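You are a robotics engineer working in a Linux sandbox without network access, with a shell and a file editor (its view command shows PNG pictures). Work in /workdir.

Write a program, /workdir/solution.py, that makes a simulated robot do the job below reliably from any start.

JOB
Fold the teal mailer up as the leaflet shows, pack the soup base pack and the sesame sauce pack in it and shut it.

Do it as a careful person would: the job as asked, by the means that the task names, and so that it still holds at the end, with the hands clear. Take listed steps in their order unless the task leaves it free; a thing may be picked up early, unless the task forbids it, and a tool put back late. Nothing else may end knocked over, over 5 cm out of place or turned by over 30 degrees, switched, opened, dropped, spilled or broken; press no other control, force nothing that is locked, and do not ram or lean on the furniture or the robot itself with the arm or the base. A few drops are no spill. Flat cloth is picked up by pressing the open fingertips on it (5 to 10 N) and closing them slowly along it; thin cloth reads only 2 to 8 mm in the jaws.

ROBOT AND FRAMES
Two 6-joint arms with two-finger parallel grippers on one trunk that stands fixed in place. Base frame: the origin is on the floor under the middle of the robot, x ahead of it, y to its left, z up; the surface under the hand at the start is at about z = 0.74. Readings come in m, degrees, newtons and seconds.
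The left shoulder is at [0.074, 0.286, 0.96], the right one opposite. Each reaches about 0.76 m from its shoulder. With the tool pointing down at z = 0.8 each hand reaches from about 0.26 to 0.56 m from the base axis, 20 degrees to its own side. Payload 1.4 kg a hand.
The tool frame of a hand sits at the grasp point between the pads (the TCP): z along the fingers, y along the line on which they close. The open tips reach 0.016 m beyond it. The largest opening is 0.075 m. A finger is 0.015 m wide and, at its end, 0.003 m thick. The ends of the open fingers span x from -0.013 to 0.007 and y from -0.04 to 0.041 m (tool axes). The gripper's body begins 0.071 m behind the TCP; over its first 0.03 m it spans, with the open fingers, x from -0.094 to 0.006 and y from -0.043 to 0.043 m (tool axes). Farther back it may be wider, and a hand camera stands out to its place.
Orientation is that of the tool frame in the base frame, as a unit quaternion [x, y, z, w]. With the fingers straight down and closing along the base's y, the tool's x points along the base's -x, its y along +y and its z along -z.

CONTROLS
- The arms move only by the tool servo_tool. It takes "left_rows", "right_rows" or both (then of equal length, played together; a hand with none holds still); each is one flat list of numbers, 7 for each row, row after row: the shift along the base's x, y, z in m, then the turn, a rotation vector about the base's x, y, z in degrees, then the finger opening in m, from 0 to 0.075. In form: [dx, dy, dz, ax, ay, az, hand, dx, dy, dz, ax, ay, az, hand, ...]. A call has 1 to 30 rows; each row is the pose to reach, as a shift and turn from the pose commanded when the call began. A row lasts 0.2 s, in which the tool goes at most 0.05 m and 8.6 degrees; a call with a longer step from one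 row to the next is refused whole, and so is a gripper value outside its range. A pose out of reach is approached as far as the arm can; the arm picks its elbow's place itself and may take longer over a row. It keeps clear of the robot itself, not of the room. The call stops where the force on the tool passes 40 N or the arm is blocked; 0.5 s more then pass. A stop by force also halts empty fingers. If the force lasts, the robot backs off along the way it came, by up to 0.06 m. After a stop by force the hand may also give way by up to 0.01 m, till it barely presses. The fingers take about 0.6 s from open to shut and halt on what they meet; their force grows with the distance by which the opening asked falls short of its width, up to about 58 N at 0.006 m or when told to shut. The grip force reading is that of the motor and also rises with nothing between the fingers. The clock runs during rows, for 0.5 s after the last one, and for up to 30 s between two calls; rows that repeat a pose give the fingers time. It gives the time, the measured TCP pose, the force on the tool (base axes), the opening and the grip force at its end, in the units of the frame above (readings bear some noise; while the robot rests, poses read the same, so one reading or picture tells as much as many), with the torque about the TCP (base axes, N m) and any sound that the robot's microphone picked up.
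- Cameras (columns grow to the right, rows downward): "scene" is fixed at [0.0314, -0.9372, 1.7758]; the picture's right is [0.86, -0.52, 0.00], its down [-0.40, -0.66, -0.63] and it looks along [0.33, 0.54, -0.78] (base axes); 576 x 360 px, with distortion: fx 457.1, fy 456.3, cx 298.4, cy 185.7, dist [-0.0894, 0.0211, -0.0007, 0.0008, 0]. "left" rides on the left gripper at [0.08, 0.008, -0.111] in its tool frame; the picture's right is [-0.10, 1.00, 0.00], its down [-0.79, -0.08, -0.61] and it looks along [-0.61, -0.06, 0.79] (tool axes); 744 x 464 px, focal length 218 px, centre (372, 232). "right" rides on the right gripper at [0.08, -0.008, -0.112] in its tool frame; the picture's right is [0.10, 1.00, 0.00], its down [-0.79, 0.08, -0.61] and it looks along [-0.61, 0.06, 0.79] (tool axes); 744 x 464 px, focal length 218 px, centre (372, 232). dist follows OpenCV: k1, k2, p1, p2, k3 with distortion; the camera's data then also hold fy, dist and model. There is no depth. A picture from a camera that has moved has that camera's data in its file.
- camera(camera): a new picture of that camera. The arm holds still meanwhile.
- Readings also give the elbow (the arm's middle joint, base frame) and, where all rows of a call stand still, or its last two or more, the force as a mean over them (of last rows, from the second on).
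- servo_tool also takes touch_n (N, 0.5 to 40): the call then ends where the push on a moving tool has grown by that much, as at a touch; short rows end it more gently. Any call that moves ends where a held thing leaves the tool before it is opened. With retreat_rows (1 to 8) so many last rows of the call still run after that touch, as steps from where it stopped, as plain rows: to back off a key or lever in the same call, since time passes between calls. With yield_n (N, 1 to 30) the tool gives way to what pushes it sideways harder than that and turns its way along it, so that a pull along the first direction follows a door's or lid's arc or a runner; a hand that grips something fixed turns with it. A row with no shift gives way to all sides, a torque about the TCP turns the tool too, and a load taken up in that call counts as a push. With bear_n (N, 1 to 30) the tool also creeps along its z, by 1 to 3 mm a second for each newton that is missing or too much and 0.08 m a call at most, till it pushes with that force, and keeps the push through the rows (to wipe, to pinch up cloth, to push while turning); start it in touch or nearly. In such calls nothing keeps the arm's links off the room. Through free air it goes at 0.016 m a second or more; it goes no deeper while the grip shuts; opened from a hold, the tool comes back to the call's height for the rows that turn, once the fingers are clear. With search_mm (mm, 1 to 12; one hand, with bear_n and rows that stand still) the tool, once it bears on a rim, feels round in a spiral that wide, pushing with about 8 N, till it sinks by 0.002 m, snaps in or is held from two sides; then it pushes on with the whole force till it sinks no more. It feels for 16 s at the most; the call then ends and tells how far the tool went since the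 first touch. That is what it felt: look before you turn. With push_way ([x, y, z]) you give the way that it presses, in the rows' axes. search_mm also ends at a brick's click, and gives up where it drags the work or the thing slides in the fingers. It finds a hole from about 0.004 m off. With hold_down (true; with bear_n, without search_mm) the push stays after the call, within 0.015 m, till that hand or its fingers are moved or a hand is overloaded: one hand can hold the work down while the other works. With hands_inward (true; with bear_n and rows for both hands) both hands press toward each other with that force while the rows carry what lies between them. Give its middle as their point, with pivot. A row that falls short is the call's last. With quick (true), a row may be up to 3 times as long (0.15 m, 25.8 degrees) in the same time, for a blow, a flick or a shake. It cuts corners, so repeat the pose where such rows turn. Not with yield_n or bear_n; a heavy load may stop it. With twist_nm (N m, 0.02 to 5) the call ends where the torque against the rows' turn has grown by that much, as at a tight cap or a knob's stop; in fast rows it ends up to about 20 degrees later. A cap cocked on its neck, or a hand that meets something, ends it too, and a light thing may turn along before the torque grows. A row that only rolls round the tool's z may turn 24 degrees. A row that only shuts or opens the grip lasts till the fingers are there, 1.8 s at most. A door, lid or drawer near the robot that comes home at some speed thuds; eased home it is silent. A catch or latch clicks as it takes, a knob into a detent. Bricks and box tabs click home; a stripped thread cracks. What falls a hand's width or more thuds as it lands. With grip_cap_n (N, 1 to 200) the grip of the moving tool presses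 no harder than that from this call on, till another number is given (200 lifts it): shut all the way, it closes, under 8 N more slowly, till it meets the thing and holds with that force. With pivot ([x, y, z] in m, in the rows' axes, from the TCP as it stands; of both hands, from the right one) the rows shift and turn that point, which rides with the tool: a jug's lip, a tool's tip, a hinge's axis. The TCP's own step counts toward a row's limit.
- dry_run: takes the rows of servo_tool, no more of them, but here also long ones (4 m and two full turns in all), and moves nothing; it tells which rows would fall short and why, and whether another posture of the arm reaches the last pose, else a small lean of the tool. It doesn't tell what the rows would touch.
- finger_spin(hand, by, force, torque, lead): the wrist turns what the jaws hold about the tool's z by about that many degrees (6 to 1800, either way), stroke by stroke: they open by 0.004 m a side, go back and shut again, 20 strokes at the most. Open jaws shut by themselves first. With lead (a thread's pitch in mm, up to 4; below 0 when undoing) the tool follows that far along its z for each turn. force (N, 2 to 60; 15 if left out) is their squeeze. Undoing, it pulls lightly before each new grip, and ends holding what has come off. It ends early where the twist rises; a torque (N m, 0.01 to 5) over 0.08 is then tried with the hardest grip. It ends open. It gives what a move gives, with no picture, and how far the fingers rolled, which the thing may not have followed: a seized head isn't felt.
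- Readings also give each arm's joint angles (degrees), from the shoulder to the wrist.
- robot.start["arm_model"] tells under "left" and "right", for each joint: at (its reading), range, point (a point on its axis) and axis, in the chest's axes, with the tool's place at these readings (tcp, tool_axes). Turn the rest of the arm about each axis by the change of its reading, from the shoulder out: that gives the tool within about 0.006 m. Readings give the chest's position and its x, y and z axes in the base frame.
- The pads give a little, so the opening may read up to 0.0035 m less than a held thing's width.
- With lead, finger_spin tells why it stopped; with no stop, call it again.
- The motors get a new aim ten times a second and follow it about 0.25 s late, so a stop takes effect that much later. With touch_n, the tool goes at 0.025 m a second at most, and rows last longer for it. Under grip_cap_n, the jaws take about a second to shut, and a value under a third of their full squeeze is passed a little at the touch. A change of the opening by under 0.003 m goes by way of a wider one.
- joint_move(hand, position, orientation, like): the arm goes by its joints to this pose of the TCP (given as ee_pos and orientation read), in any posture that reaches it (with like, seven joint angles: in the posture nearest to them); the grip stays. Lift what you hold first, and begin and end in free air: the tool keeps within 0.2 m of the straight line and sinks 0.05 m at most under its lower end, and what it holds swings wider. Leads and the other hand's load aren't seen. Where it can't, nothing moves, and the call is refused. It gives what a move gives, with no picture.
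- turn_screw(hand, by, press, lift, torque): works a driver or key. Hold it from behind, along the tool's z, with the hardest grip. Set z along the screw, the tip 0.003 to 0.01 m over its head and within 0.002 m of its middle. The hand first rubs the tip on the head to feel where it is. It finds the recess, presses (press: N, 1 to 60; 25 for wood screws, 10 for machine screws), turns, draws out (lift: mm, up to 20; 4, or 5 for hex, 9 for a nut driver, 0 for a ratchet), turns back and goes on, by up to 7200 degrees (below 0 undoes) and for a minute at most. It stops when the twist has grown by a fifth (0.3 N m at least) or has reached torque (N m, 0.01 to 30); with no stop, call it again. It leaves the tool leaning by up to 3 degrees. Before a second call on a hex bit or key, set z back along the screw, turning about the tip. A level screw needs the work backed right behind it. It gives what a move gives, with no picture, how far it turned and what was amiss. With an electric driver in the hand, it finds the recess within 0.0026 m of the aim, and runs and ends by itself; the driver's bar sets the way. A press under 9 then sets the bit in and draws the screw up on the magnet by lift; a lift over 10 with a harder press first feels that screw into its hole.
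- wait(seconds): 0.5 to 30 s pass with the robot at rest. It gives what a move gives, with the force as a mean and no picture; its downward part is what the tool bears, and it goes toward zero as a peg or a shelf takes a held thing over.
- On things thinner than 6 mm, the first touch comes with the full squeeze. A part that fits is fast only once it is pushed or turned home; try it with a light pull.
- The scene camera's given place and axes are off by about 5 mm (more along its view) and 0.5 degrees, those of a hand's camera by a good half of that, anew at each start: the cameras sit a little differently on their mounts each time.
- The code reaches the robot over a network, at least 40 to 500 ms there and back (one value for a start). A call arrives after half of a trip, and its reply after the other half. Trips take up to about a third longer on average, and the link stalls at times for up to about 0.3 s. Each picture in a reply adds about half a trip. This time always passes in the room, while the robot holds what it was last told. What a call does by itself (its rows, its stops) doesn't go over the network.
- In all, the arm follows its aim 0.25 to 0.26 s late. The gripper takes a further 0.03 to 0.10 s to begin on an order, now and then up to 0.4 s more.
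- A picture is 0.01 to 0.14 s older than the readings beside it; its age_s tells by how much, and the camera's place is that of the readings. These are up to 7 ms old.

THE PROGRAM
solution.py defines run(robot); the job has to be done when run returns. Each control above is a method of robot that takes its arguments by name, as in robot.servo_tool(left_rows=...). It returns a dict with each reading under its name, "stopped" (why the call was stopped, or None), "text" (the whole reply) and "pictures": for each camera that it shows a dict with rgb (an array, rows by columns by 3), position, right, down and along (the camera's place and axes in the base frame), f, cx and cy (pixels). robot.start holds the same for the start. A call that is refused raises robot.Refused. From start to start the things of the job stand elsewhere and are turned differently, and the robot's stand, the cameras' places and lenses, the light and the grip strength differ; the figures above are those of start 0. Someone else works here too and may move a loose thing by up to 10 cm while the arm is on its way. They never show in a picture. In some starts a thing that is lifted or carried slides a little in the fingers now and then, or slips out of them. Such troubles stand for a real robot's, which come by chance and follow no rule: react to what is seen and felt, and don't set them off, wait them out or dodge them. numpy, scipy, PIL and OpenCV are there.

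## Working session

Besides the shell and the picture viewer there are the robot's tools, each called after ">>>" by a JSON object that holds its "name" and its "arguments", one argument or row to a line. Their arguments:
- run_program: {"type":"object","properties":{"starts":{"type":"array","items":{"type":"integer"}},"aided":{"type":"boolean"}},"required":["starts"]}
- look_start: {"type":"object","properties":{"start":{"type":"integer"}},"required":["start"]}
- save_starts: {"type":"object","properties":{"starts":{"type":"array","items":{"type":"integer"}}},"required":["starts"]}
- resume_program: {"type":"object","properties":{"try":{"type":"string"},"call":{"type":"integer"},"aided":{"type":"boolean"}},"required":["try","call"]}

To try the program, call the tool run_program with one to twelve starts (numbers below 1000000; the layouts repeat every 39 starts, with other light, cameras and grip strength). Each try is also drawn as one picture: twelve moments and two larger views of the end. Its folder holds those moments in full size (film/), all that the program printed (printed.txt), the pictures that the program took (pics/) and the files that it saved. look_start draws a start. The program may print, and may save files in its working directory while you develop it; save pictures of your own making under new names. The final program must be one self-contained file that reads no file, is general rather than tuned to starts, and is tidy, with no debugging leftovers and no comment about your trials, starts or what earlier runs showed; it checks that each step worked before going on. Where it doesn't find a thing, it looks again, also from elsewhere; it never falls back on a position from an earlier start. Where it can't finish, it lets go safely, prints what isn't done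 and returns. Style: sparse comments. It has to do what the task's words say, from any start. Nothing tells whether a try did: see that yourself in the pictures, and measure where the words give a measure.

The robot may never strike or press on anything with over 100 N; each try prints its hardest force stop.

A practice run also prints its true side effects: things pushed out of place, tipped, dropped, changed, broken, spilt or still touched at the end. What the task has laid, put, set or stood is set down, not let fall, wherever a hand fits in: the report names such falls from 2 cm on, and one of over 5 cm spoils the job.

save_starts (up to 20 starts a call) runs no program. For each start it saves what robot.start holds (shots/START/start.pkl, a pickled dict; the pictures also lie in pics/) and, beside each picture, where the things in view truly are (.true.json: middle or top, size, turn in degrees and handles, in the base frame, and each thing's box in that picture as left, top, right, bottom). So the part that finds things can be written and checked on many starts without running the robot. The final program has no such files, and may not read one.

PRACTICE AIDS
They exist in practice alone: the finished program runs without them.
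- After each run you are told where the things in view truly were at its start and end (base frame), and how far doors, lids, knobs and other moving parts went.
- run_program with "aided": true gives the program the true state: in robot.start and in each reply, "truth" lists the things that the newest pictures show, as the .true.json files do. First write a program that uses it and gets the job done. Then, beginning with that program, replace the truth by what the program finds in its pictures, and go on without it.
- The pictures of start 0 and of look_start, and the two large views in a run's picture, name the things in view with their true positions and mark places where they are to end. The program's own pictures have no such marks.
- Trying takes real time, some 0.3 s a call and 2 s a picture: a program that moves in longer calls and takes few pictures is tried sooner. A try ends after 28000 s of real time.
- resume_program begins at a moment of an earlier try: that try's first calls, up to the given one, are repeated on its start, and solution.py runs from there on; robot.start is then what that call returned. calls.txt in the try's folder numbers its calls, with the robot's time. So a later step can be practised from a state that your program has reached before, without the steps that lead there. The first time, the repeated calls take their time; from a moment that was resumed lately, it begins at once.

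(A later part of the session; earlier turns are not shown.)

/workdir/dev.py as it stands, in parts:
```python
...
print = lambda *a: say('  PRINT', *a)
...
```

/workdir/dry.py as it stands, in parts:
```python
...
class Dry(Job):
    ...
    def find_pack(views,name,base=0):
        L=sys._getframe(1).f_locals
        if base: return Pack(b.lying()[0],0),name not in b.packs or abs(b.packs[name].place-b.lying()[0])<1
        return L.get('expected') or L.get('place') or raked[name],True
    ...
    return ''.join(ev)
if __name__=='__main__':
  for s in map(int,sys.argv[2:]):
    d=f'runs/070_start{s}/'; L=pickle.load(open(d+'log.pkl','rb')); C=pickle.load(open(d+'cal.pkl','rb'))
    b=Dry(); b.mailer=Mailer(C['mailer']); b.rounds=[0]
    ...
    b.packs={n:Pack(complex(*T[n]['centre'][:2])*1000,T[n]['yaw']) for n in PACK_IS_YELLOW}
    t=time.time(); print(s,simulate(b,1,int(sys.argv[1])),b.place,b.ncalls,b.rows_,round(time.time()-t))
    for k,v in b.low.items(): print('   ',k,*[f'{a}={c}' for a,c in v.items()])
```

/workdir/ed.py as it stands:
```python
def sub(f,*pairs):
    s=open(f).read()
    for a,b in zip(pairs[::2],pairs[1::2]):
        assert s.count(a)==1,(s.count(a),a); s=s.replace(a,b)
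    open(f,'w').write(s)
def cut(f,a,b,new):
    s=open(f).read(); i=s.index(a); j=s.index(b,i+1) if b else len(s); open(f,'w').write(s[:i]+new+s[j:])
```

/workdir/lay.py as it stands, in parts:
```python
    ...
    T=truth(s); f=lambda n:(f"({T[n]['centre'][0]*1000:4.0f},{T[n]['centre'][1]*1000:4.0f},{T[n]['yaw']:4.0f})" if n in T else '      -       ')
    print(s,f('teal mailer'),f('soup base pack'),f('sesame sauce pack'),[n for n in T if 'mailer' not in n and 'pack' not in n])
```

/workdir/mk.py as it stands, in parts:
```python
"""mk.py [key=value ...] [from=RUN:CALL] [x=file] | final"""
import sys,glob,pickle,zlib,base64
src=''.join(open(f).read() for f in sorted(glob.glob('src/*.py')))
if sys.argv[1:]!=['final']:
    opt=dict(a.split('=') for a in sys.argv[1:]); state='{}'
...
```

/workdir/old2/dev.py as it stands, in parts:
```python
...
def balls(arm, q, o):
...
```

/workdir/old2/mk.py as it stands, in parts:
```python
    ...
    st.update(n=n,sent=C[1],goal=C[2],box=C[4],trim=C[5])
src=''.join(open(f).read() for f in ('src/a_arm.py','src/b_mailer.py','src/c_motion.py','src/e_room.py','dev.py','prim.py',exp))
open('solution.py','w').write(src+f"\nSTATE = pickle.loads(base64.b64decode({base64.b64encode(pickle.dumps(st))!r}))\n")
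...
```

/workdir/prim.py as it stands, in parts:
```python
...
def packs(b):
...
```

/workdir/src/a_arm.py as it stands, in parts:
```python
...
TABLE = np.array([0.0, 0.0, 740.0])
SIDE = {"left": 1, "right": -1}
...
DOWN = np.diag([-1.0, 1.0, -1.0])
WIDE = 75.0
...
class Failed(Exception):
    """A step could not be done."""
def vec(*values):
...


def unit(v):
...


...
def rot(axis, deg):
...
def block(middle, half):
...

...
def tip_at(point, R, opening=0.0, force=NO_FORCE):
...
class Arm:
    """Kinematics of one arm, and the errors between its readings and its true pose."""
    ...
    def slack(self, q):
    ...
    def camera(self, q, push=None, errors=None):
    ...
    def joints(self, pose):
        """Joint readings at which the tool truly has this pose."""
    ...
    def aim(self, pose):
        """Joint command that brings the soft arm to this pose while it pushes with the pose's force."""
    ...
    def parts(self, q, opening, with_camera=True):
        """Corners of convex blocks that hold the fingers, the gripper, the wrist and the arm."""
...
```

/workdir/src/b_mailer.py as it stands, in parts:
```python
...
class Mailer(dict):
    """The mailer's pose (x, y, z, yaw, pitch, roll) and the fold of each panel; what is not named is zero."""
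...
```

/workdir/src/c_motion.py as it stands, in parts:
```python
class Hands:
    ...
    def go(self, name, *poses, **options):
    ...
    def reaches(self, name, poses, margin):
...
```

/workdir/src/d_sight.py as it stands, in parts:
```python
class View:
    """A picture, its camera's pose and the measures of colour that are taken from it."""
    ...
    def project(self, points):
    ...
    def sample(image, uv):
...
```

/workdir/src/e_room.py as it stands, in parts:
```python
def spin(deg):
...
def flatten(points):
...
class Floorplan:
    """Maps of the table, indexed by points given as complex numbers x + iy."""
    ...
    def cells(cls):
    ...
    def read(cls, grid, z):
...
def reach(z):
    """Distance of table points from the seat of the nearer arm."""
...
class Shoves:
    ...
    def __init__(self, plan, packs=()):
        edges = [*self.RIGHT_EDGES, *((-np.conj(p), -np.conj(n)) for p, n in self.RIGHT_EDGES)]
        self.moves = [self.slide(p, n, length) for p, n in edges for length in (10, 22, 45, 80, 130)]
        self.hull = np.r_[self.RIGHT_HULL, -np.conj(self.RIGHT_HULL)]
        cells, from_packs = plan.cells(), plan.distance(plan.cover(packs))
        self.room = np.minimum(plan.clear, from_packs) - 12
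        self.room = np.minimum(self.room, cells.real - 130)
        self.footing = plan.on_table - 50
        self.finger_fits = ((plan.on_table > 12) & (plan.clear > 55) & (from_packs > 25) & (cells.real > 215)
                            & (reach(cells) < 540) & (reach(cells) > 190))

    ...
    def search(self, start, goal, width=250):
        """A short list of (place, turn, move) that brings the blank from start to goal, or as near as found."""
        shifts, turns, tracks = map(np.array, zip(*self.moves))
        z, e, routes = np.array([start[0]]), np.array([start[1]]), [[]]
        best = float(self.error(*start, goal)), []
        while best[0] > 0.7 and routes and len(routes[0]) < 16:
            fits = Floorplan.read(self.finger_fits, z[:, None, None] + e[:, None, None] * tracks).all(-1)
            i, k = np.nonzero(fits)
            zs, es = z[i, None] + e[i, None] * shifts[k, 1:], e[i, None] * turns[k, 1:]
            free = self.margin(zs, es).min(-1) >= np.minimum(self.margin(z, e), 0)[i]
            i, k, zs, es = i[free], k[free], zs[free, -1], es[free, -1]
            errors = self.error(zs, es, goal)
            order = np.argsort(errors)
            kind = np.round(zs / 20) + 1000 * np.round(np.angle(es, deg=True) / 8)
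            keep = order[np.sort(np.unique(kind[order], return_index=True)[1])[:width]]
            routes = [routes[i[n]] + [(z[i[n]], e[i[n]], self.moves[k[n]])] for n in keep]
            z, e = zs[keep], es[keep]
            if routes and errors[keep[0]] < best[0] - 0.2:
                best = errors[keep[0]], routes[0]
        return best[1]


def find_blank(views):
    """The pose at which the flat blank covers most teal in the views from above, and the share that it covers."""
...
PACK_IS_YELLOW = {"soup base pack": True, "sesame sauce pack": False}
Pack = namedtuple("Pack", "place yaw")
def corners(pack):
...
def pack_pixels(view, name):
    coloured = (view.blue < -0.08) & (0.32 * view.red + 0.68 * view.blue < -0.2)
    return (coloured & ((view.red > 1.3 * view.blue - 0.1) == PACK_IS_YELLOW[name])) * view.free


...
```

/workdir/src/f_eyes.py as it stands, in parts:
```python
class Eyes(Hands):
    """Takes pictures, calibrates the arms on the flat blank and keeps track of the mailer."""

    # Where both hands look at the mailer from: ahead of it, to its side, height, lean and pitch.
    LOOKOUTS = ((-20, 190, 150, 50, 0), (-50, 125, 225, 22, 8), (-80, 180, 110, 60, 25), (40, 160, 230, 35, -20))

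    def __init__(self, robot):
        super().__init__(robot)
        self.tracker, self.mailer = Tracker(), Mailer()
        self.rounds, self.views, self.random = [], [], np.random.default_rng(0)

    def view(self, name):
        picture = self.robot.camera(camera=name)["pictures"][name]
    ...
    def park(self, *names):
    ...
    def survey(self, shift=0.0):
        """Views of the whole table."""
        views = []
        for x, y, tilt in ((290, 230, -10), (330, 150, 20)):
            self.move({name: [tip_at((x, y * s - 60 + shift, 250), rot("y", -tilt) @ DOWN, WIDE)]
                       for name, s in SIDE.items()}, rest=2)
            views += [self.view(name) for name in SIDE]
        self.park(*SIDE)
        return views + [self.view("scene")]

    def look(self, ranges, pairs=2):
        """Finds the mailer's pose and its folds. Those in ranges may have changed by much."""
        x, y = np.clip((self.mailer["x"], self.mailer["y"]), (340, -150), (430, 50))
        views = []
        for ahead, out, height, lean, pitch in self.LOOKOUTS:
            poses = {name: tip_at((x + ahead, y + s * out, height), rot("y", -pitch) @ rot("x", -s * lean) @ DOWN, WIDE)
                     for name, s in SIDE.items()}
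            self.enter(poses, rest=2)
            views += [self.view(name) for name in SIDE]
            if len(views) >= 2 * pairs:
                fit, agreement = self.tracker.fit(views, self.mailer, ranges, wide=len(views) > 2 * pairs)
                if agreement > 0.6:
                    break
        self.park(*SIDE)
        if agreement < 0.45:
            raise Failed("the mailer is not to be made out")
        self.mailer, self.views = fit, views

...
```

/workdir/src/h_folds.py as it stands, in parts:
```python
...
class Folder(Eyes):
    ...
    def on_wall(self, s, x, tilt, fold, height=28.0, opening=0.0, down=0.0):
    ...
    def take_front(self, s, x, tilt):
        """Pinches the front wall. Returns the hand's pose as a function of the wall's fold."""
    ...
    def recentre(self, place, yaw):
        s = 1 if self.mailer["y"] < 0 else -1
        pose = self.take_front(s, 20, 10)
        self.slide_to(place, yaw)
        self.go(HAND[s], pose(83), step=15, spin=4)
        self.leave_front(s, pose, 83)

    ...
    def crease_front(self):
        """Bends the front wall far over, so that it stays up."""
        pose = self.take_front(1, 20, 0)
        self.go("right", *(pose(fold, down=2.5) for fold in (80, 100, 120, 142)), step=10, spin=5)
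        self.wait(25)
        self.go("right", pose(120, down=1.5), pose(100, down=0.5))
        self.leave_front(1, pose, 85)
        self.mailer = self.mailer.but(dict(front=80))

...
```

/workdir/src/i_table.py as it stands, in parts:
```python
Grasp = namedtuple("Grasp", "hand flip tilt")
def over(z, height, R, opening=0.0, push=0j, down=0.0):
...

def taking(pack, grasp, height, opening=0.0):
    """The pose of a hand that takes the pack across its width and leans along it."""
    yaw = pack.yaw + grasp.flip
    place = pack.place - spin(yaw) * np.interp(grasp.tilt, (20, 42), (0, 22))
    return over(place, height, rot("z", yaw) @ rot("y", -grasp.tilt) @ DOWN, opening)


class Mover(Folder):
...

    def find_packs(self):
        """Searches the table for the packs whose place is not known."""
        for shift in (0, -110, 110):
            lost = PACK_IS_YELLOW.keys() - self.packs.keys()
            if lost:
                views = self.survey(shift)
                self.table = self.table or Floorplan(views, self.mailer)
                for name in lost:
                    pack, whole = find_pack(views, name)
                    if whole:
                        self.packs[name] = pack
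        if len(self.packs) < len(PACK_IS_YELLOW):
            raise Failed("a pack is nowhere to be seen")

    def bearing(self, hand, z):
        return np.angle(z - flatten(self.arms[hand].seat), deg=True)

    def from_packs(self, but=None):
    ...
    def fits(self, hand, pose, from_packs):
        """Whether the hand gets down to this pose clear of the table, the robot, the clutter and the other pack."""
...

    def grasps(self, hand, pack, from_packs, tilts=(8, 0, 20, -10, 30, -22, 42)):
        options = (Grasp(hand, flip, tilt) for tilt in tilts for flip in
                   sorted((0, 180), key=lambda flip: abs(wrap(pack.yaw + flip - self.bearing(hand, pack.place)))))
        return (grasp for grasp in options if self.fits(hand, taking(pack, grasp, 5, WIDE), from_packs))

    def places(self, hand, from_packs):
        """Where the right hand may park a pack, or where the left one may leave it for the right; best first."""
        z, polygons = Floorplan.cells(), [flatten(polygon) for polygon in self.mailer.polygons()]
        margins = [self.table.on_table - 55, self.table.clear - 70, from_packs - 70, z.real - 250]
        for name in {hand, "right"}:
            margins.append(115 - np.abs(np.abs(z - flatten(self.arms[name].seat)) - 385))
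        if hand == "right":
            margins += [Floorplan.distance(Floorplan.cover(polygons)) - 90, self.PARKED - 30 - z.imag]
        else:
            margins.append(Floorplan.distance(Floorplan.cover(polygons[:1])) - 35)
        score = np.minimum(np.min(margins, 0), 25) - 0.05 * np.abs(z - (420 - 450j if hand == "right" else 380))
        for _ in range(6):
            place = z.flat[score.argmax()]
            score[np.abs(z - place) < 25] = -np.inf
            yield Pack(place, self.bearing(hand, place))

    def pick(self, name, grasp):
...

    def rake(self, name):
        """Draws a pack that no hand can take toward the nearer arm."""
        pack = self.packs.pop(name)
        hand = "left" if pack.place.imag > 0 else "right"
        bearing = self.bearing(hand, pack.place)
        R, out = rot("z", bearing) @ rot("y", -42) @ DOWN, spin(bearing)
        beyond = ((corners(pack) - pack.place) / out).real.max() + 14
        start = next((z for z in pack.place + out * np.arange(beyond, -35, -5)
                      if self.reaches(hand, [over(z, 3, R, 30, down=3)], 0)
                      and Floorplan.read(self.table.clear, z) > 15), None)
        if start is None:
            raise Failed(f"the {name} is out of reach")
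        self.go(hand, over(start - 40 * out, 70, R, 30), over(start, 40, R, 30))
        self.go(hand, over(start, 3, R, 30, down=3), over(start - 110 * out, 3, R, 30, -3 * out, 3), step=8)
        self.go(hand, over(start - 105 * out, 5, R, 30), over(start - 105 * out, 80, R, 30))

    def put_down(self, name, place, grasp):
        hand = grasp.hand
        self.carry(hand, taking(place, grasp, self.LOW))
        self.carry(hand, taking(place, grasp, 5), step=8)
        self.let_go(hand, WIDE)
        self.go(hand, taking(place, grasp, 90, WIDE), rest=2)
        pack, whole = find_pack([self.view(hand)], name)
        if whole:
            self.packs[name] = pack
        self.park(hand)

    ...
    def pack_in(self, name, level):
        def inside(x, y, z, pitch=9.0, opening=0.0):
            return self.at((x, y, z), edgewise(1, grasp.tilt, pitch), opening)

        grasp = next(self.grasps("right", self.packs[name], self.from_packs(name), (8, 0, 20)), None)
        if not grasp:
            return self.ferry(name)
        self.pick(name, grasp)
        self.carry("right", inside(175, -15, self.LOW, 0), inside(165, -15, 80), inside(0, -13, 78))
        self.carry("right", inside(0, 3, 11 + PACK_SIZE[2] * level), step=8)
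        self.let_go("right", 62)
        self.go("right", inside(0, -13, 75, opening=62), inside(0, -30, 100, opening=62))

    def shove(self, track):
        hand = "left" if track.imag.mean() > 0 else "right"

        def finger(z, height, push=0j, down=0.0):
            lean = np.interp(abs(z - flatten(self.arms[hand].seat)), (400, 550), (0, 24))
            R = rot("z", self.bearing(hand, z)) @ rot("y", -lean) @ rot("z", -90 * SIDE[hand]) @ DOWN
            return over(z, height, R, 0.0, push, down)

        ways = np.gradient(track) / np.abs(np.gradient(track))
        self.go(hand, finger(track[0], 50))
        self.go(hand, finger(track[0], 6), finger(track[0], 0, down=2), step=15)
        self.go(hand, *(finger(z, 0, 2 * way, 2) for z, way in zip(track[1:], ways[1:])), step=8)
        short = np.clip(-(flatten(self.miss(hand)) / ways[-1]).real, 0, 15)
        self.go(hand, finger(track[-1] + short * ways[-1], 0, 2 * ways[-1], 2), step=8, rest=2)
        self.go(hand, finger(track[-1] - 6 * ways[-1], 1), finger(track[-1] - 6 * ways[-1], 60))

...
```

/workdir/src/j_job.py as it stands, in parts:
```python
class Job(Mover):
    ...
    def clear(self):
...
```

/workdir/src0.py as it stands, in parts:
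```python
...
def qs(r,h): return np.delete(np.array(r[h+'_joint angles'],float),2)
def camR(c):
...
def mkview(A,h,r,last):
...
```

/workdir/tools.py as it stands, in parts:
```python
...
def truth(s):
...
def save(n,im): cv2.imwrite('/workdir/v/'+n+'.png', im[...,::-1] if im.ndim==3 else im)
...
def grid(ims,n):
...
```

```bash
cd /workdir && python3 - <<'E'
from ed import *
f='src/i_table.py'
cut(f,'    def find_packs','    def bearing','''    def peek(self, z, swing):
        """A view of a table point from well above."""
        hand = nearer_hand(z)
        seat, bearing = flatten(self.arms[hand].seat), self.bearing(hand, z)
        distance, tilt = (np.interp(abs(z - seat), (200, 450, 700), values) for values in ((270, 370, 500), (-12, 0, 25)))
        place = seat + distance * spin(bearing)
        self.go(hand, over(complex(max(place.real, 260), place.imag), 225,
                           rot("z", bearing + swing) @ rot("y", -tilt) @ DOWN, WIDE), rest=2)
        view = self.view(hand)
        self.park(hand)
        return view

    def find_packs(self):
        """Searches the table for the packs whose place is not known."""
        for shift in (0, -110, 110):
            lost = [name for name in PACK_IS_YELLOW if name not in self.packs]
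            if lost:
                views = self.survey(shift)
                self.table = self.table or Floorplan(views, self.mailer)
            for name in lost:
                pack, whole = find_pack(views, name)
                for swing in (0, 40, -40):
                    if pack and not whole:
                        pack, whole = find_pack([self.peek(pack.place, swing)], name)
                if whole:
                    self.packs[name] = pack
        if len(self.packs) < len(PACK_IS_YELLOW):
            raise Failed("a pack is nowhere to be seen")

''')
sub(f,'def taking(','''def nearer_hand(z):
    return "left" if z.imag > 0 else "right"


def taking(''',
'''            yield Pack(place, self.bearing(hand, place))
''','''            yield from (Pack(place, self.bearing(hand, place) + swing) for swing in (0, 45, -45, 90))
''',
'hand = "left" if track.imag.mean() > 0 else "right"','hand = nearer_hand(track.mean())',
'''            R = rot("z", self.bearing(hand, z)) @ rot("y", -lean) @ rot("z", -90 * SIDE[hand]) @ DOWN
''','''            roll = np.clip(-90 * SIDE[hand] - self.bearing(hand, z), -105, 105)
            R = rot("z", self.bearing(hand, z)) @ rot("y", -lean) @ rot("z", roll) @ DOWN
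''')
cut(f,'        hand = "left" if pack.place.imag','    def put_down','''        hand = nearer_hand(pack.place)
        bearing = self.bearing(hand, pack.place)
        R, out = rot("z", bearing) @ rot("y", -44) @ DOWN, spin(bearing)
        beyond = ((corners(pack) - pack.place) / out).real.max() + 14
        start = next((z for z in pack.place + out * np.arange(beyond, -35, -4)
                      if self.reaches(hand, [over(z, 30, R)], -2) and Floorplan.read(self.table.clear, z) > 15), None)
        if start is None or reach(start) < 500:
            raise Failed(f"no hand can get at the {name}")
        self.go(hand, over(start - 60 * out, 60, R, 30), over(start, 30, R, 30))
        self.go(hand, over(start, 3, R, 30, down=3), over(start - 110 * out, 3, R, 30, -3 * out, 3), step=8)
        self.go(hand, over(start - 105 * out, 5, R, 30), over(start - 105 * out, 80, R, 30))

''')
sub('src/e_room.py','(from_packs > 25) & (cells.real > 215)','(from_packs > 30) & (cells.real > 225)')
sub('src/f_eyes.py','(340, -150), (430, 50)','(340, -100), (420, 50)')
E
python3 dry.py 3 19 17 6 27 30 33 14 26; python3 dry.py 30 17
```

```text
Trying to set the packs aside: the left hand cannot reach that far
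19  r8>390-640j RAKE FAILED set the packs aside the left hand cannot reach that far None 15 146 1
    set the packs :rake<w lslack=-1
17  r30>420-450j l8>380+0j r8>535-395j...... (np.complex128(335-25j), -134) 79 690 4
6  r8>495-455j l8>380+0j r8>285-475j..... (np.complex128(375-65j), -134) 71 615 4
27  r8>410-600j r42>290-510j.... (np.complex128(360-65j), -134) 54 512 3
30  r8>335-615j l42>380+0j r8>460-605j..... (np.complex128(360-25j), -134) 73 647 4
33  l-10>380+0j r8>420-450j r42>430-580j.... (np.complex128(360-25j), -134) 65 567 3
14  r0>420-450j RAKE l-10>395+15j r8>345-550j.... (np.complex128(360-25j), -134) 71 655 4
    set the packs :survey<find_packs lslack=-3 rslack=0
Trying to set the packs aside: no hand can get at the soup base pack
26  RAKE FAILED set the packs aside no hand can get at the soup base pack None 1 12 0
17  r30>420-450j l8>380+0j r8>535-395j...... r8 r8 (np.complex128(380-40j), -95) 310 2989 24
    crease the fro:take_front<crease_front rx=157
    crease the fro:pinch<take_front rx=157
    crease the fro:crease_front<act rx=163
    fold the ears :take_front<recentre rx=174
    fold the ears :pinch<take_front rx=175
    put the soup b:pack_in<action r:floor=7 r:front=10
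    put the sesame:pack_in<action r:wing+=4
```

```bash
cd /workdir && python3 - <<'E'
from ed import *
f='src/i_table.py'
sub(f,'np.arange(beyond, -35, -4)','np.arange(beyond, -40, -3)','''[over(z, 30, R)], -2) and Floorplan.read(self.table.clear, z) > 15), None)''','''[over(z, 3, R, down=3)], -4)
                      and Floorplan.read(self.table.clear, z) > 15), None)''','30, -22, 42))','30, -22, 42, -34))',
'inside(175, -15, self.LOW, 0), inside(165, -15, 80)','inside(220, -25, self.LOW, 0), inside(160, -20, 80)')
E
python3 dry.py 3 19 26; python3 - <<'E'
from dry import *
for x,t in ((20,0),(-15,0),(20,-12),(-15,-8),(-15,8)):
  out=[]
  for X,Y in ((335,-25),(360,-25),(360,-65),(400,-50),(375,0)):
    b=Dry(); b.mailer=Mailer(x=X,y=Y,yaw=-134,front=60); a=b.arms['right']
    P=[b.on_wall(1,x,t,*k) for k in ((75,125,40),(62,80,40),(62,28,28),(80,28,0,2.5),(110,28,0,2.5),(142,28,0,2.5),(85,105,28))]
    q=[a.aim(p) for p in P]; K=[balls(a,v,30) for v in q]
    out.append(f"{min(map(a.slack,q)):.0f}@{np.argmin(list(map(a.slack,q)))} x{min((X[:,0]-r)[X[:,2]-r<135].min(initial=999) for X,r in K):.0f}")
  print(x,t,out)
E
```

```text
Trying to set the packs aside: the left hand cannot reach that far
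19  r8>390-640j RAKE FAILED set the packs aside the left hand cannot reach that far None 15 146 1
    set the packs :rake<w lslack=-3
Trying to set the packs aside: no hand can get at the soup base pack
26  RAKE FAILED set the packs aside no hand can get at the soup base pack None 1 12 0
20 0 ['19@0 x153', '17@0 x178', '21@5 x178', '8@5 x218', '11@0 x193']
-15 0 ['12@0 x177', '10@0 x202', '14@5 x203', '-8@5 x243', '-5@0 x217']
20 -12 ['-1@1 x212', '-6@5 x237', '-1@5 x238', '-23@5 x278', '-19@0 x246']
-15 -8 ['-6@1 x216', '-12@5 x241', '-6@5 x242', '-30@5 x221', '-28@5 x235']
-15 8 ['26@0 x173', '25@0 x198', '30@5 x198', '18@5 x238', '18@0 x213']
```

```bash
cd /workdir && python3 - <<'E'
from ed import *
sub('src/h_folds.py','self.take_front(1, 20, 0)','self.take_front(1, -15, 8)','self.take_front(s, 20, 10)','self.take_front(s, -15, 8)')
sub('dry.py','''if __name__=='__main__':
  for s in map(int,sys.argv[2:]):
''','''def setup(s):
''','''    t=time.time();''','''    return b
if __name__=='__main__':
  for s in map(int,sys.argv[2:]):
    b=setup(s); t=time.time();''')
from dry import *
b=setup(26); P=b.packs['soup base pack']; a=b.arms['left']; fp=b.from_packs('soup base pack')
for t in (-22,-34,-45):
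    p=taking(P,Grasp('left',0,t),5,75); q=a.joints(p); X=np.concatenate(a.parts(q,75)[2:5]); print(t,b.fits('left',p,fp),a.slack(q),X[X[:,2]<140][X[X[:,2]<140,0].argmin()], (p.p + block((-6, 0, 4), (14, 44, 12)) @ p.R.T)[:,0].min())
b=setup(19); P=b.packs['sesame sauce pack']
for h in SIDE:
  a=b.arms[h]; be=b.bearing(h,P.place)
  for t in (44,48,55,65):
   for roll in (0,90*SIDE[h],-90*SIDE[h]):
    R=rot('z',be)@rot('y',-t)@rot('z',roll)@DOWN; print(h,t,roll,[round(a.slack(a.aim(over(P.place+d*spin(be),3,R,down=3)))) for d in (-40,-20,0,20,40,60)], np.concatenate(a.parts(a.joints(over(P.place-60*spin(be),3,R)),0)[2:5])[:,2].min().round())
E
```

```text
-22 False 43.81065014611214 [172.43  97.31  66.4 ] 169.1625546191592
-34 False 30.26679089124383 [181.02  88.42  61.13] 169.60571250529696
-45 False 17.912770787830738 [188.06  81.13  54.14] 170.15626409676227
left 44 0 [27, 5, -14, -31, -48, -66] 11.0
left 44 90 [31, 30, 19, -6, -22, -39] 17.0
left 44 -90 [34, 33, 18, -6, -22, -39] 17.0
left 48 0 [37, 23, -2, -18, -35, -53] -0.0
left 48 90 [30, 30, 28, 8, -13, -29] 12.0
left 48 -90 [33, 33, 28, 7, -13, -29] 12.0
left 55 0 [49, 39, 25, 0, -16, -33] -19.0
left 55 90 [30, 30, 30, 26, 1, -15] 2.0
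left 55 -90 [33, 33, 33, 26, 0, -15] 2.0
left 65 0 [50, 46, 42, 30, 11, -11] -46.0
left 65 90 [29, 29, 29, 29, 22, -3] -12.0
left 65 -90 [33, 33, 32, 32, 22, -3] -12.0
right 44 0 [29, 10, -11, -27, -44, -61] 11.0
right 44 -90 [32, 31, 21, -3, -19, -35] 17.0
right 44 90 [33, 33, 21, -3, -19, -35] 17.0
right 48 0 [38, 25, 0, -15, -31, -48] -0.0
right 48 -90 [31, 31, 30, 13, -9, -25] 12.0
right 48 90 [33, 33, 30, 12, -10, -26] 12.0
right 55 0 [50, 40, 27, 6, -13, -29] -19.0
right 55 -90 [31, 31, 31, 28, 8, -12] 2.0
right 55 90 [32, 32, 32, 27, 7, -12] 2.0
right 65 0 [51, 47, 43, 31, 15, -8] -46.0
right 65 -90 [30, 30, 30, 30, 24, 0] -12.0
right 65 90 [32, 32, 32, 31, 24, 0] -12.0
```

```bash
cd /workdir && python3 - <<'E'
from ed import *
f='src/i_table.py'
sub(f,'np.interp(grasp.tilt, (20, 42), (0, 22))','np.interp(grasp.tilt, (-22, -10, 20, 42), (-15, 0, 0, 22))')
cut(f,'    def rake(','    def put_down','''    def finger(self, hand, z, height, push=0j, down=0.0):
        """The pose of a shut hand that works on the table with its fingertips."""
        bearing = self.bearing(hand, z)
        lean = np.interp(abs(z - flatten(self.arms[hand].seat)), (400, 550, 680), (0, 24, 51))
        roll = np.clip(-90 * SIDE[hand] - np.interp(z.real, (290, 360), (bearing, 0)), -105, 105)
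        return over(z, height, rot("z", bearing) @ rot("y", -lean) @ rot("z", roll) @ DOWN, 0.0, push, down)

    def rake(self, name):
        """Draws a pack that no hand can take toward the nearer arm."""
        pack = self.packs.pop(name)
        hand = nearer_hand(pack.place)
        finger, out = partial(self.finger, hand), spin(self.bearing(hand, pack.place))
        beyond = ((corners(pack) - pack.place) / out).real.max() + 22
        start = next((z for z in pack.place + out * np.arange(beyond, -35, -4)
                      if self.reaches(hand, [finger(z, 3, down=3)], 0) and Floorplan.read(self.table.clear, z) > 25), None)
        if start is None or reach(start) < 500:
            raise Failed(f"no hand can get at the {name}")
        self.go(hand, finger(start - 80 * out, 70), finger(start, 32))
        self.go(hand, finger(start, 3, down=3), finger(start - 120 * out, 3, -3 * out, 3), step=8)
        self.go(hand, finger(start - 115 * out, 5), finger(start - 115 * out, 80))

''')
cut(f,'        hand = nearer_hand(track.mean())','        self.go(hand, finger(track[0], 50))','''        hand = nearer_hand(track.mean())
        finger, ways = partial(self.finger, hand), np.gradient(track) / np.abs(np.gradient(track))
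''')
E
python3 dry.py 3 19 26 14 17; python3 mk.py rescue=1
```

```text
Trying to set the packs aside: the left hand cannot reach that far
19  r8>390-640j RAKE FAILED set the packs aside the left hand cannot reach that far None 15 148 1
26  r-22>420-450j l8>380+30j r8>305-440j... (np.complex128(360-25j), -134) 58 474 3
14  r0>420-450j RAKE l-10>395+15j r8>345-550j.... (np.complex128(360-25j), -134) 71 671 4
    set the packs :survey<find_packs lslack=-3 rslack=0
17  r30>420-450j l8>380+0j r8>535-395j...... (np.complex128(335-25j), -134) 79 703 5
```

```bash
cd /workdir && python3 - <<'E'
from dry import *
import traceback
b=setup(19); b.park(*SIDE)
try: b.rake('sesame sauce pack')
except Failed: print(traceback.format_exc()[:600])
a=b.arms['left']
for d in (-80,-40,0,20):
  for h,dn in ((3,3),(32,0),(70,0)): print(d,h,a.aim(b.finger('left',688+5j+d*spin(-25),h,down=dn)).round())
E
```

```text
-80 3 [ 29.  64.  76.  13.  94. -84.]
-80 32 [ 29.  59.  75.  15.  95. -84.]
-80 70 [ 29.  54.  73.  20.  95. -84.]
-40 3 [ 29.  70.  69.   6.  95. -84.]
-40 32 [ 29.  64.  69.   6.  96. -85.]
-40 70 [ 29.  60.  69.  11.  96. -85.]
0 3 [ 29.  79.  55.   6.  95. -85.]
0 32 [ 29.  73.  56.   5.  96. -86.]
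0 70 [ 28.  68.  56.  10.  96. -86.]
20 3 [ 28.  86.  39.  14.  95. -85.]
20 32 [ 28.  80.  41.  13.  96. -86.]
20 70 [ 28.  75.  41.  17.  96. -86.]
```

```bash
cd /workdir && python3 - <<'E'
from dry import *
b=Dry()
for x,y,z,t in ((290,230,250,-10),(290,230,225,-4),(330,150,250,20)):
  print([[round(b.arms[h].slack(b.arms[h].aim(tip_at((x,y*s-60+sh,z),rot('y',-t)@DOWN)))) for h,s in SIDE.items()] for sh in (-110,-60,0,60,110)])
for r,t in ((270,-12),(370,0),(500,25)): a=b.arms['left']; print(a.slack(a.aim(tip_at((60+r,300,225),rot('y',-t)@DOWN))))
for ahead, out, height, lean, pitch in b.LOOKOUTS:
  print([[round(b.arms[h].slack(b.arms[h].aim(tip_at((x + ahead, y + s * out, height), rot("y", -pitch) @ rot("x", -s * lean) @ DOWN, WIDE)))) for h,s in SIDE.items()] for x in (340,420) for y in (-100,-40,50)])
E
```

```text
[[-7, -2], [-4, -2], [-2, -2], [-2, -2], [-2, -2]]
[[5, 9], [7, 9], [9, 9], [9, 9], [9, 9]]
[[12, 26], [17, 26], [21, 25], [24, 24], [25, 22]]
-0.3755396259145698
2.2094901704336536
25.26390761055967
[[39, 15], [38, 27], [25, 38], [39, 10], [38, 22], [20, 38]]
[[35, 23], [33, 28], [27, 34], [30, 22], [29, 26], [25, 30]]
[[15, 26], [18, 26], [26, 17], [34, 27], [28, 25], [25, 29]]
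[[3, -15], [-1, -9], [-10, 0], [-27, -43], [-30, -36], [-37, -29]]
```

```bash
cd /workdir && python3 - <<'E'
from ed import *
sub('src/f_eyes.py','for x, y, tilt in ((290, 230, -10), (330, 150, 20)):','for x, y, z, tilt in ((280, 230, 220, -5), (330, 150, 250, 20)):','shift, 250), rot','shift, z), rot','(40, 160, 230, 35, -20)','(30, 160, 200, 35, 0)')
sub('src/i_table.py','place.imag), 225,','place.imag), 200,')
E
python3 dry.py 3 19; python3 mk.py rescue=1
```

```text
19  r8>390-640j RAKE r42>470-610j.... FAILED bring the blank between the arms it did not work in several tries (np.complex128(360-25j), -134) 132 1520 12
```

>>> {"name": "run_program", "arguments": {
  "starts": [38,19],
  "aided": true
}}

```text
start 38: the program ran to its end; ended at 509 s after 318 calls; force stops 0; side effects: none; picture: runs/071_start38/film.png
truly, at the start (base frame, m): teal mailer middle [0.376, -0.141, 0.741], turned -92.0 degrees; soup base pack middle [0.367, 0.159, 0.748], turned 19.0 degrees; teal mailer inside top [0.38, -0.141, 0.743], turned -92.0 degrees; sesame sauce pack middle [0.517, 0.159, 0.748], turned 48.0 degrees; teal mailer right front ear middle [0.292, -0.245, 0.741], turned to -0.0 degrees (shut 90.0, open 0.0); teal mailer right outer wall middle [0.371, -0.259, 0.741], turned to -0.0 degrees (shut 90.0, open 0.0); teal mailer front wall middle [0.295, -0.137, 0.741], turned to 0.0 degrees (shut 90.0, open 0.0); teal mailer right wall top middle [0.37, -0.291, 0.741], turned to -0.0 degrees (shut 90.0, open 0.0); teal mailer right inner wall middle [0.368, -0.323, 0.741], turned to -0.0 degrees (shut 90.0, open 0.0); teal mailer right back ear middle [0.451, -0.251, 0.741], turned to 0.0 degrees (shut 90.0, open 0.0); teal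 mailer back wall middle [0.457, -0.144, 0.741], turned to -0.0 degrees (shut 90.0, open 0.0); teal mailer left front ear middle [0.301, -0.03, 0.741], turned to -0.0 degrees (shut 90.0, open 0.0); teal mailer left outer wall middle [0.381, -0.023, 0.741], turned to -0.0 degrees (shut 90.0, open 0.0); teal mailer right lid wing middle [0.532, -0.246, 0.741], turned to 0.0 degrees (shut 90.0, open 0.0); teal mailer left back ear middle [0.46, -0.036, 0.741], turned to 0.0 degrees (shut 90.0, open 0.0); teal mailer lid middle [0.536, -0.147, 0.741], turned to -0.0 degrees (shut 90.0, open 0.0)
truly, at the end (base frame, m): teal mailer middle [0.376, -0.141, 0.741], turned -92.0 degrees; soup base pack middle [0.367, 0.159, 0.748], turned 19.0 degrees; teal mailer inside top [0.38, -0.141, 0.743], turned -92.0 degrees; sesame sauce pack middle [0.517, 0.159, 0.748], turned 48.0 degrees; teal mailer right inner wall middle [0.368, -0.323, 0.741], turned to -0.0 degrees (shut 90.0, open 0.0); teal mailer right wall top middle [0.37, -0.291, 0.741], turned to -0.0 degrees (shut 90.0, open 0.0); teal mailer right front ear middle [0.292, -0.245, 0.741], turned to -0.0 degrees (shut 90.0, open 0.0); teal mailer right outer wall middle [0.371, -0.259, 0.741], turned to -0.0 degrees (shut 90.0, open 0.0); teal mailer right back ear middle [0.451, -0.251, 0.741], turned to 0.0 degrees (shut 90.0, open 0.0); teal mailer front wall middle [0.295, -0.137, 0.741], turned to 0.0 degrees (shut 90.0, open 0.0); teal mailer right lid wing middle [0.532, -0.246, 0.741], turned to 0.0 degrees (shut 90.0, open 0.0); red t-shirt middle [0.44, -0.658, 0.766], its own corners (two of the hem, then the upper outer ends) [[0.385, -0.681, 0.746], [0.411, -0.634, 0.742], [0.45, -0.692, 0.741],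 [0.439, -0.512, 0.747]], the middle of its top edge [0.48, -0.62, 0.742], 20% lying open; teal mailer back wall middle [0.457, -0.144, 0.741], turned to -0.0 degrees (shut 90.0, open 0.0); teal mailer lid middle [0.536, -0.147, 0.741], turned to -0.0 degrees (shut 90.0, open 0.0); teal mailer left inner wall middle [0.383, 0.042, 0.741], turned to -0.0 degrees (shut 90.0, open 0.0); teal mailer left front ear middle [0.301, -0.03, 0.741], turned to -0.0 degrees (shut 90.0, open 0.0)
truly, parts that move: teal mailer right front ear turns from 90 (shut) to 0 (open) degrees: -0 at the start, -0 to -0 on the way, -0 at the end; teal mailer right outer wall turns from 90 (shut) to 0 (open) degrees: -0 at the start, -0 to -0 on the way, -0 at the end; teal mailer front wall turns from 90 (shut) to 0 (open) degrees: 0 at the start, 0 to 0 on the way, 0 at the end; teal mailer right wall top turns from 90 (shut) to 0 (open) degrees: -0 at the start, -0 to -0 on the way, -0 at the end; teal mailer right inner wall turns from 90 (shut) to 0 (open) degrees: -0 at the start, -0 to -0 on the way, -0 at the end; teal mailer right back ear turns from 90 (shut) to 0 (open) degrees: 0 at the start, 0 to 0 on the way, 0 at the end; teal mailer back wall turns from 90 (shut) to 0 (open) degrees: -0 at the start, -0 to -0 on the way, -0 at the end; teal mailer left front ear turns from 90 (shut) to 0 (open) degrees: -0 at the start, -0 to -0 on the way, -0 at the end

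start 19: the program ran to its end; ended at 156 s after 85 calls; force stops 0; side effects: none; picture: runs/071_start19/film.png
truly, at the start (base frame, m): teal mailer middle [0.492, -0.311, 0.741], turned -108.0 degrees; soup base pack middle [0.402, -0.041, 0.748], turned 55.0 degrees; teal mailer inside top [0.495, -0.312, 0.743], turned -108.0 degrees; sesame sauce pack middle [0.688, 0.005, 0.748], turned -2.0 degrees; teal mailer front wall middle [0.415, -0.287, 0.741], turned to 0.0 degrees (shut 90.0, open 0.0); teal mailer right front ear middle [0.383, -0.389, 0.741], turned to -0.0 degrees (shut 90.0, open 0.0); teal mailer left front ear middle [0.449, -0.185, 0.741], turned to -0.0 degrees (shut 90.0, open 0.0); teal mailer right outer wall middle [0.456, -0.424, 0.741], turned to -0.0 degrees (shut 90.0, open 0.0); teal mailer right wall top middle [0.446, -0.455, 0.741], turned to -0.0 degrees (shut 90.0, open 0.0); teal mailer left outer wall middle [0.528, -0.199, 0.741], turned to -0.0 degrees (shut 90.0, open 0.0); teal mailer right inner wall middle [0.436, -0.485, 0.741], turned to -0.0 degrees (shut 90.0, open 0.0); teal mailer left wall top middle [0.538, -0.168, 0.741], turned to -0.0 degrees (shut 90.0, open 0.0); teal mailer back wall middle [0.569, -0.336, 0.741], turned to -0.0 degrees (shut 90.0, open 0.0); teal mailer right back ear middle [0.535, -0.438, 0.741], turned to 0.0 degrees (shut 90.0, open 0.0); teal mailer left inner wall middle [0.548, -0.137, 0.741], turned to -0.0 degrees (shut 90.0, open 0.0); teal mailer left back ear middle [0.6, -0.233, 0.741], turned to 0.0 degrees (shut 90.0, open 0.0)
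truly, at the end (base frame, m): teal mailer middle [0.492, -0.311, 0.741], turned -108.0 degrees; soup base pack middle [0.413, -0.609, 0.748], turned -42.0 degrees; teal mailer inside top [0.495, -0.312, 0.743], turned -108.0 degrees; sesame sauce pack middle [0.688, 0.005, 0.748], turned -2.0 degrees; teal mailer right front ear middle [0.383, -0.389, 0.741], turned to -0.0 degrees (shut 90.0, open 0.0); teal mailer front wall middle [0.415, -0.287, 0.741], turned to 0.0 degrees (shut 90.0, open 0.0); teal mailer right outer wall middle [0.456, -0.424, 0.741], turned to -0.0 degrees (shut 90.0, open 0.0); teal mailer right wall top middle [0.446, -0.455, 0.741], turned to -0.0 degrees (shut 90.0, open 0.0); teal mailer right inner wall middle [0.436, -0.485, 0.741], turned to -0.0 degrees (shut 90.0, open 0.0); teal mailer right back ear middle [0.535, -0.438, 0.741], turned to 0.0 degrees (shut 90.0, open 0.0); teal mailer left front ear middle [0.449, -0.185, 0.741], turned to -0.0 degrees (shut 90.0, open 0.0); teal mailer back wall middle [0.569, -0.336, 0.741], turned to -0.0 degrees (shut 90.0, open 0.0); teal mailer left outer wall middle [0.528, -0.199, 0.741], turned to -0.0 degrees (shut 90.0, open 0.0); teal mailer left wall top middle [0.538, -0.168, 0.741], turned to -0.0 degrees (shut 90.0, open 0.0); teal mailer right lid wing middle [0.615, -0.454, 0.741], turned to 0.0 degrees (shut 90.0, open 0.0); teal mailer left back ear middle [0.6, -0.233, 0.741], turned to 0.0 degrees (shut 90.0, open 0.0)
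truly, parts that move: teal mailer front wall turns from 90 (shut) to 0 (open) degrees: 0 at the start, 0 to 0 on the way, 0 at the end; teal mailer right front ear turns from 90 (shut) to 0 (open) degrees: -0 at the start, -0 to -0 on the way, -0 at the end; teal mailer left front ear turns from 90 (shut) to 0 (open) degrees: -0 at the start, -0 to -0 on the way, -0 at the end; teal mailer right outer wall turns from 90 (shut) to 0 (open) degrees: -0 at the start, -0 to -0 on the way, -0 at the end; teal mailer right wall top turns from 90 (shut) to 0 (open) degrees: -0 at the start, -0 to -0 on the way, -0 at the end; teal mailer left outer wall turns from 90 (shut) to 0 (open) degrees: -0 at the start, -0 to -0 on the way, -0 at the end; teal mailer right inner wall turns from 90 (shut) to 0 (open) degrees: -0 at the start, -0 to -0 on the way, -0 at the end; teal mailer left wall top turns from 90 (shut) to 0 (open) degrees: -0 at the start, -0 to -0 on the way, -0 at the end
```

```bash
cd /workdir && cat > ll <<'E'
#!/bin/bash
# ll [RUN] [START...]
cd /workdir; r=$(ls runs | tail -1 | cut -c1-3); [ $# -gt 0 ] && { [ $1 != - ] && r=$1; shift; }
if [ $# -gt 0 ]; then ds=$(for s in "$@"; do echo runs/${r}_start$s; done); else ds=$(ls -d runs/${r}_*); fi
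for d in $ds; do echo "== $d"; cat $d/log.txt; done
E
chmod +x ll; ./ll | cut -c1-220 | awk '!s[substr($0,5)]++' | head -50
```

```text
== runs/071_start19
8 calibrate  
  misfit 19 1.2 26.5
  misfit 18 0.9 2.4
  look0 62 (484,-326,-110) err(-8.4,-15.3,-2.3)  q 0.72 
  RESCUE
70 pick soup  (right,0,8) {'soup': (402, -41, 8, 55, 0), 'sesa': (688, 5, 8, -2, 0)} (403-49j,54)
78 put_down soup  (395-625j,-44) (right,0,8)  
EXC File "solution.py", line 1521, in park_pack
 self.ferry(name)
 File "solution.py", line 1428, in ferry
 self.rake(name)
 File "solution.py", line 1684, in wrapped
 if name not in ('put_down', 'back_off', 'pick'): s.snapshot(s.k)
 File "solution.py", line 1680, in snapshot
 SNAPS.append(pickle.dumps(dict(n=s.robot.n, step=k, d=d, errors={h: a.errors for h, a in s.arms.items()}, table=s.table and {n: np.float16(v) for n, v in s.table.__dict__
 _pickle.PicklingError: Can't pickle <class '<run_path>.Mailer'>: import of module '<run_path>' failed

== runs/071_start38
  misfit 24 0.8 1.6
  look0 62 (379,-136,-91) err(3.8,5.1,1.2)  q 0.93 
70 pick soup  (right,0,30) {'soup': (367, 159, 8, 19, 0), 'sesa': (517, 159, 8, 48, 0)} (363+164j,21)
  PRINT Trying to set the packs aside: the soup base pack is not where it was
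72 back_off  
102 pick soup  (right,0,30) {'soup': (367, 159, 8, 19, 0), 'sesa': (517, 159, 8, 48, 0)} (364+163j,21)
104 back_off  
118 pick soup  (right,0,30) {'soup': (367, 159, 8, 19, 0), 'sesa': (517, 159, 8, 48, 0)} (363+163j,21)
166 pick soup  (right,0,30) {'soup': (367, 159, 8, 19, 0), 'sesa': (517, 159, 8, 48, 0)} (363+163j,20)
182 pick soup  (right,0,30) {'soup': (367, 159, 8, 19, 0), 'sesa': (517, 159, 8, 48, 0)} (364+163j,20)
278 pick soup  (right,0,30) {'soup': (367, 159, 8, 19, 0), 'sesa': (517, 159, 8, 48, 0)} (364+164j,21)
310 pick soup  (right,0,30) {'soup': (367, 159, 8, 19, 0), 'sesa': (517, 159, 8, 48, 0)} (364+164j,20)
FAILED 318 set the packs aside it did not work in several tries
```

```bash
cd /workdir && cat >> src0.py <<'E'
def rundir(r,s): return f'/workdir/runs/{int(r):03d}_start{s}/'
def load(r,s): return pickle.load(open(rundir(r,s)+'log.pkl','rb'))
def calls(r,s): return pickle.load(open(rundir(r,s)+'calls.pkl','rb'))['calls']
def pic(l): return cv2.imdecode(l[1]['rgb'],1)
def view_of(l):
    A={h:Arm(h) for h in SIDE}
    for h in SIDE: A[h].errors=l[5][h]
    h,c,last=l[0],dict(l[1],rgb=pic(l)),l[3]
    pose=(c['position']*1000-TABLE,camR(c)) if h=='scene' else A[h].camera(qs(last,h))
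    v=View(c,pose,[P for k in A for P in A[k].parts(qs(last,k),1000*last[k+'_opening'],k!=h)]); v.rgb=c['rgb']; return v
E
python3 - <<'E'
from src0 import *
L=load(71,38)['log']; l=[l for l in L if l[4]==72][0]; v=view_of(l); print(find_pack([v],'soup base pack'))
im=(v.rgb*(0.5+0.5*v.free[...,None])).astype(np.uint8); m=pack_pixels(v,'soup base pack')
save('a',grid([im[::-1,::-1],(m*255).astype(np.uint8)[::-1,::-1]],2))
E
```

```text
(Pack(place=(370.3945007324219+165.6026611328125j), yaw=20.85445785522461), np.False_)
```

View /workdir/v/a.png

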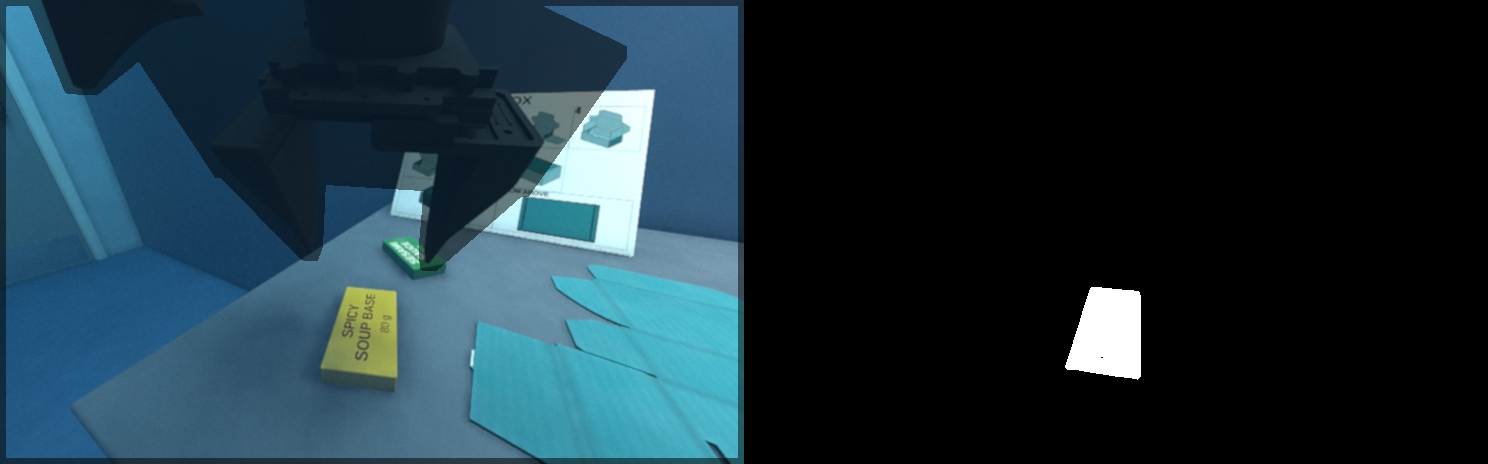

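```bash
cd /workdir && cat > /tmp/t.py <<'E'
from src0 import *
import src0
mr=cv2.minAreaRect; S=[]
def spy(x): r=mr(x); S.append(sorted(r[1])); return r
cv2.minAreaRect=spy
for s in (38,19):
  L=load(71,s)['log']
  for l in L[31:38]:
    v=view_of(l); out=[]
    for n in PACK_IS_YELLOW:
        S.clear(); p,w=find_pack([v],n); out.append((p and f'{p.place:.0f}',np.round(S).tolist()))
    print(s,l[0],l[4],out)
E
python3 - < /tmp/t.py; python3 - <<'E'
from ed import *
sub('src/e_room.py','''    return (coloured & ((view.red > 1.3 * view.blue - 0.1) == PACK_IS_YELLOW[name])) * view.free
''','''    mask = (coloured & ((view.red > 1.3 * view.blue - 0.1) == PACK_IS_YELLOW[name])) * view.free
    return cv2.erode(cv2.dilate(mask, np.ones((3, 3))), np.ones((5, 5)))
''')
E
echo; python3 - < /tmp/t.py
```

```text
38 left 64 [('363+164j', [[53.0, 89.0]]), ('513+165j', [[43.0, 82.0]])]
38 right 65 [('364+164j', [[49.0, 84.0]]), ('515+171j', [[51.0, 74.0]])]
38 left 67 [('369+164j', [[54.0, 87.0]]), ('521+167j', [[45.0, 84.0]])]
38 right 68 [('366+162j', [[49.0, 84.0]]), ('517+169j', [[52.0, 75.0]])]
38 scene 70 [('357+152j', [[54.0, 91.0]]), ('506+154j', [[49.0, 89.0]])]
38 right 72 [('370+166j', [[53.0, 80.0]]), ('527+170j', [[38.0, 75.0]])]
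38 left 80 [('363+164j', [[53.0, 89.0]]), ('513+165j', [[43.0, 84.0]])]
19 left 64 [('406-63j', [[46.0, 74.0]]), (None, [])]
19 right 65 [('405-53j', [[54.0, 84.0]]), (None, [])]
19 left 67 [('413-57j', [[47.0, 93.0]]), ('707-23j', [[53.0, 76.0]])]
19 right 68 [('409-52j', [[52.0, 85.0]]), (None, [])]
19 scene 70 [('403-49j', [[51.0, 93.0]]), ('690-4j', [[49.0, 85.0]])]
19 right 72 [('408-52j', [[52.0, 87.0]]), ('701-23j', [[35.0, 66.0]])]
19 right 84 [('395-626j', [[53.0, 87.0]]), (None, [])]

38 left 64 [('363+164j', [[47.0, 84.0]]), ('509+161j', [[36.0, 64.0]])]
38 right 65 [('364+164j', [[44.0, 78.0]]), ('515+171j', [[45.0, 65.0]])]
38 left 67 [('369+164j', [[51.0, 83.0]]), ('521+167j', [[40.0, 77.0]])]
38 right 68 [('366+162j', [[44.0, 79.0]]), ('517+169j', [[48.0, 65.0]])]
38 scene 70 [('357+152j', [[46.0, 82.0]]), ('506+154j', [[42.0, 83.0]])]
38 right 72 [('370+165j', [[50.0, 78.0]]), ('540+187j', [[22.0, 30.0]])]
38 left 80 [('363+164j', [[48.0, 84.0]]), ('512+164j', [[37.0, 75.0]])]
19 left 64 [('405-64j', [[39.0, 68.0]]), (None, [])]
19 right 65 [('405-53j', [[49.0, 78.0]]), (None, [])]
19 left 67 [('413-57j', [[42.0, 89.0]]), ('706-22j', [[45.0, 66.0]])]
19 right 68 [('409-53j', [[48.0, 79.0]]), (None, [])]
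19 scene 70 [('403-49j', [[45.0, 87.0]]), ('690-4j', [[42.0, 76.0]])]
19 right 72 [('407-53j', [[50.0, 84.0]]), ('701-24j', [[28.0, 59.0]])]
19 right 84 [('395-625j', [[51.0, 84.0]]), (None, [])]
```

```bash
cd /workdir && python3 - <<'E'
from ed import *
sub('src/e_room.py','''    mask = (coloured & ((view.red > 1.3 * view.blue - 0.1) == PACK_IS_YELLOW[name])) * view.free
    return cv2.erode(cv2.dilate(mask, np.ones((3, 3))), np.ones((5, 5)))
''','''    return (coloured & ((view.red > 1.3 * view.blue - 0.1) == PACK_IS_YELLOW[name])) * view.free
''')
from src0 import *
# colour statistics of the packs' faces, the table and the card over many starts
im=np.full((800,800,3),255,np.uint8); P=lambda r,b:(int(600+r*400),int(250-b*400))
for k in np.arange(-1.4,.61,.2): cv2.line(im,P(k,-2),P(k,2),(220,)*3); cv2.line(im,P(-2,k),P(2,k),(220,)*3)
cv2.line(im,P(0,-2),P(0,2),(0,)*3); cv2.line(im,P(-2,0),P(2,0),(0,)*3)
for s in (19,17,6,27,30,33,14,26):
    d=f'runs/070_start{s}/'; L=pickle.load(open(d+'log.pkl','rb')); C=pickle.load(open(d+'cal.pkl','rb')); A={h:Arm(h) for h in SIDE}
    for h in SIDE: A[h].errors=C['errors'][h]
    T=truth(s); m=C['mailer']; g=spin(m['yaw']-T['teal mailer']['yaw']); G=lambda n:complex(m['x'],m['y'])+g*1000*(complex(*T[n]['centre'][:2])-complex(*T['teal mailer']['centre'][:2]))
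    for l in L[:-1]:
        if l[1]=='scene': continue
        v=mkview(A,l[1],l[2],l[3])
        def dot(z,h,c):
            p=vec(z.real,z.imag,h); uv=v.project(p[None])
            if v.sample(v.free,uv)[0]>.9 and np.linalg.norm(p-v.p)<330: cv2.circle(im,P(v.sample(v.red,uv)[0],v.sample(v.blue,uv)[0]),3,c,-1)
        dot(G('teal mailer'),3,(0,200,200)); dot(G('teal mailer')+spin(m['yaw'])*(175+110j),0,(120,120,120))
        for n,c,c2 in (('soup base pack',(230,200,0),(255,80,0)),('sesame sauce pack',(0,200,0),(0,0,255))):
            e=g*spin(T[n]['yaw']); dot(G(n)+e*(30-17j),17,c)
            for u in (45,-45,26j,-26j):
                nrm=e*u/abs(u)
                if unit(v.p-vec(G(n).real,G(n).imag,0))@(nrm.real,nrm.imag,0)>.6: dot(G(n)+e*u,8,c2)
save('a',im)
E
```

```text
(no output)
```

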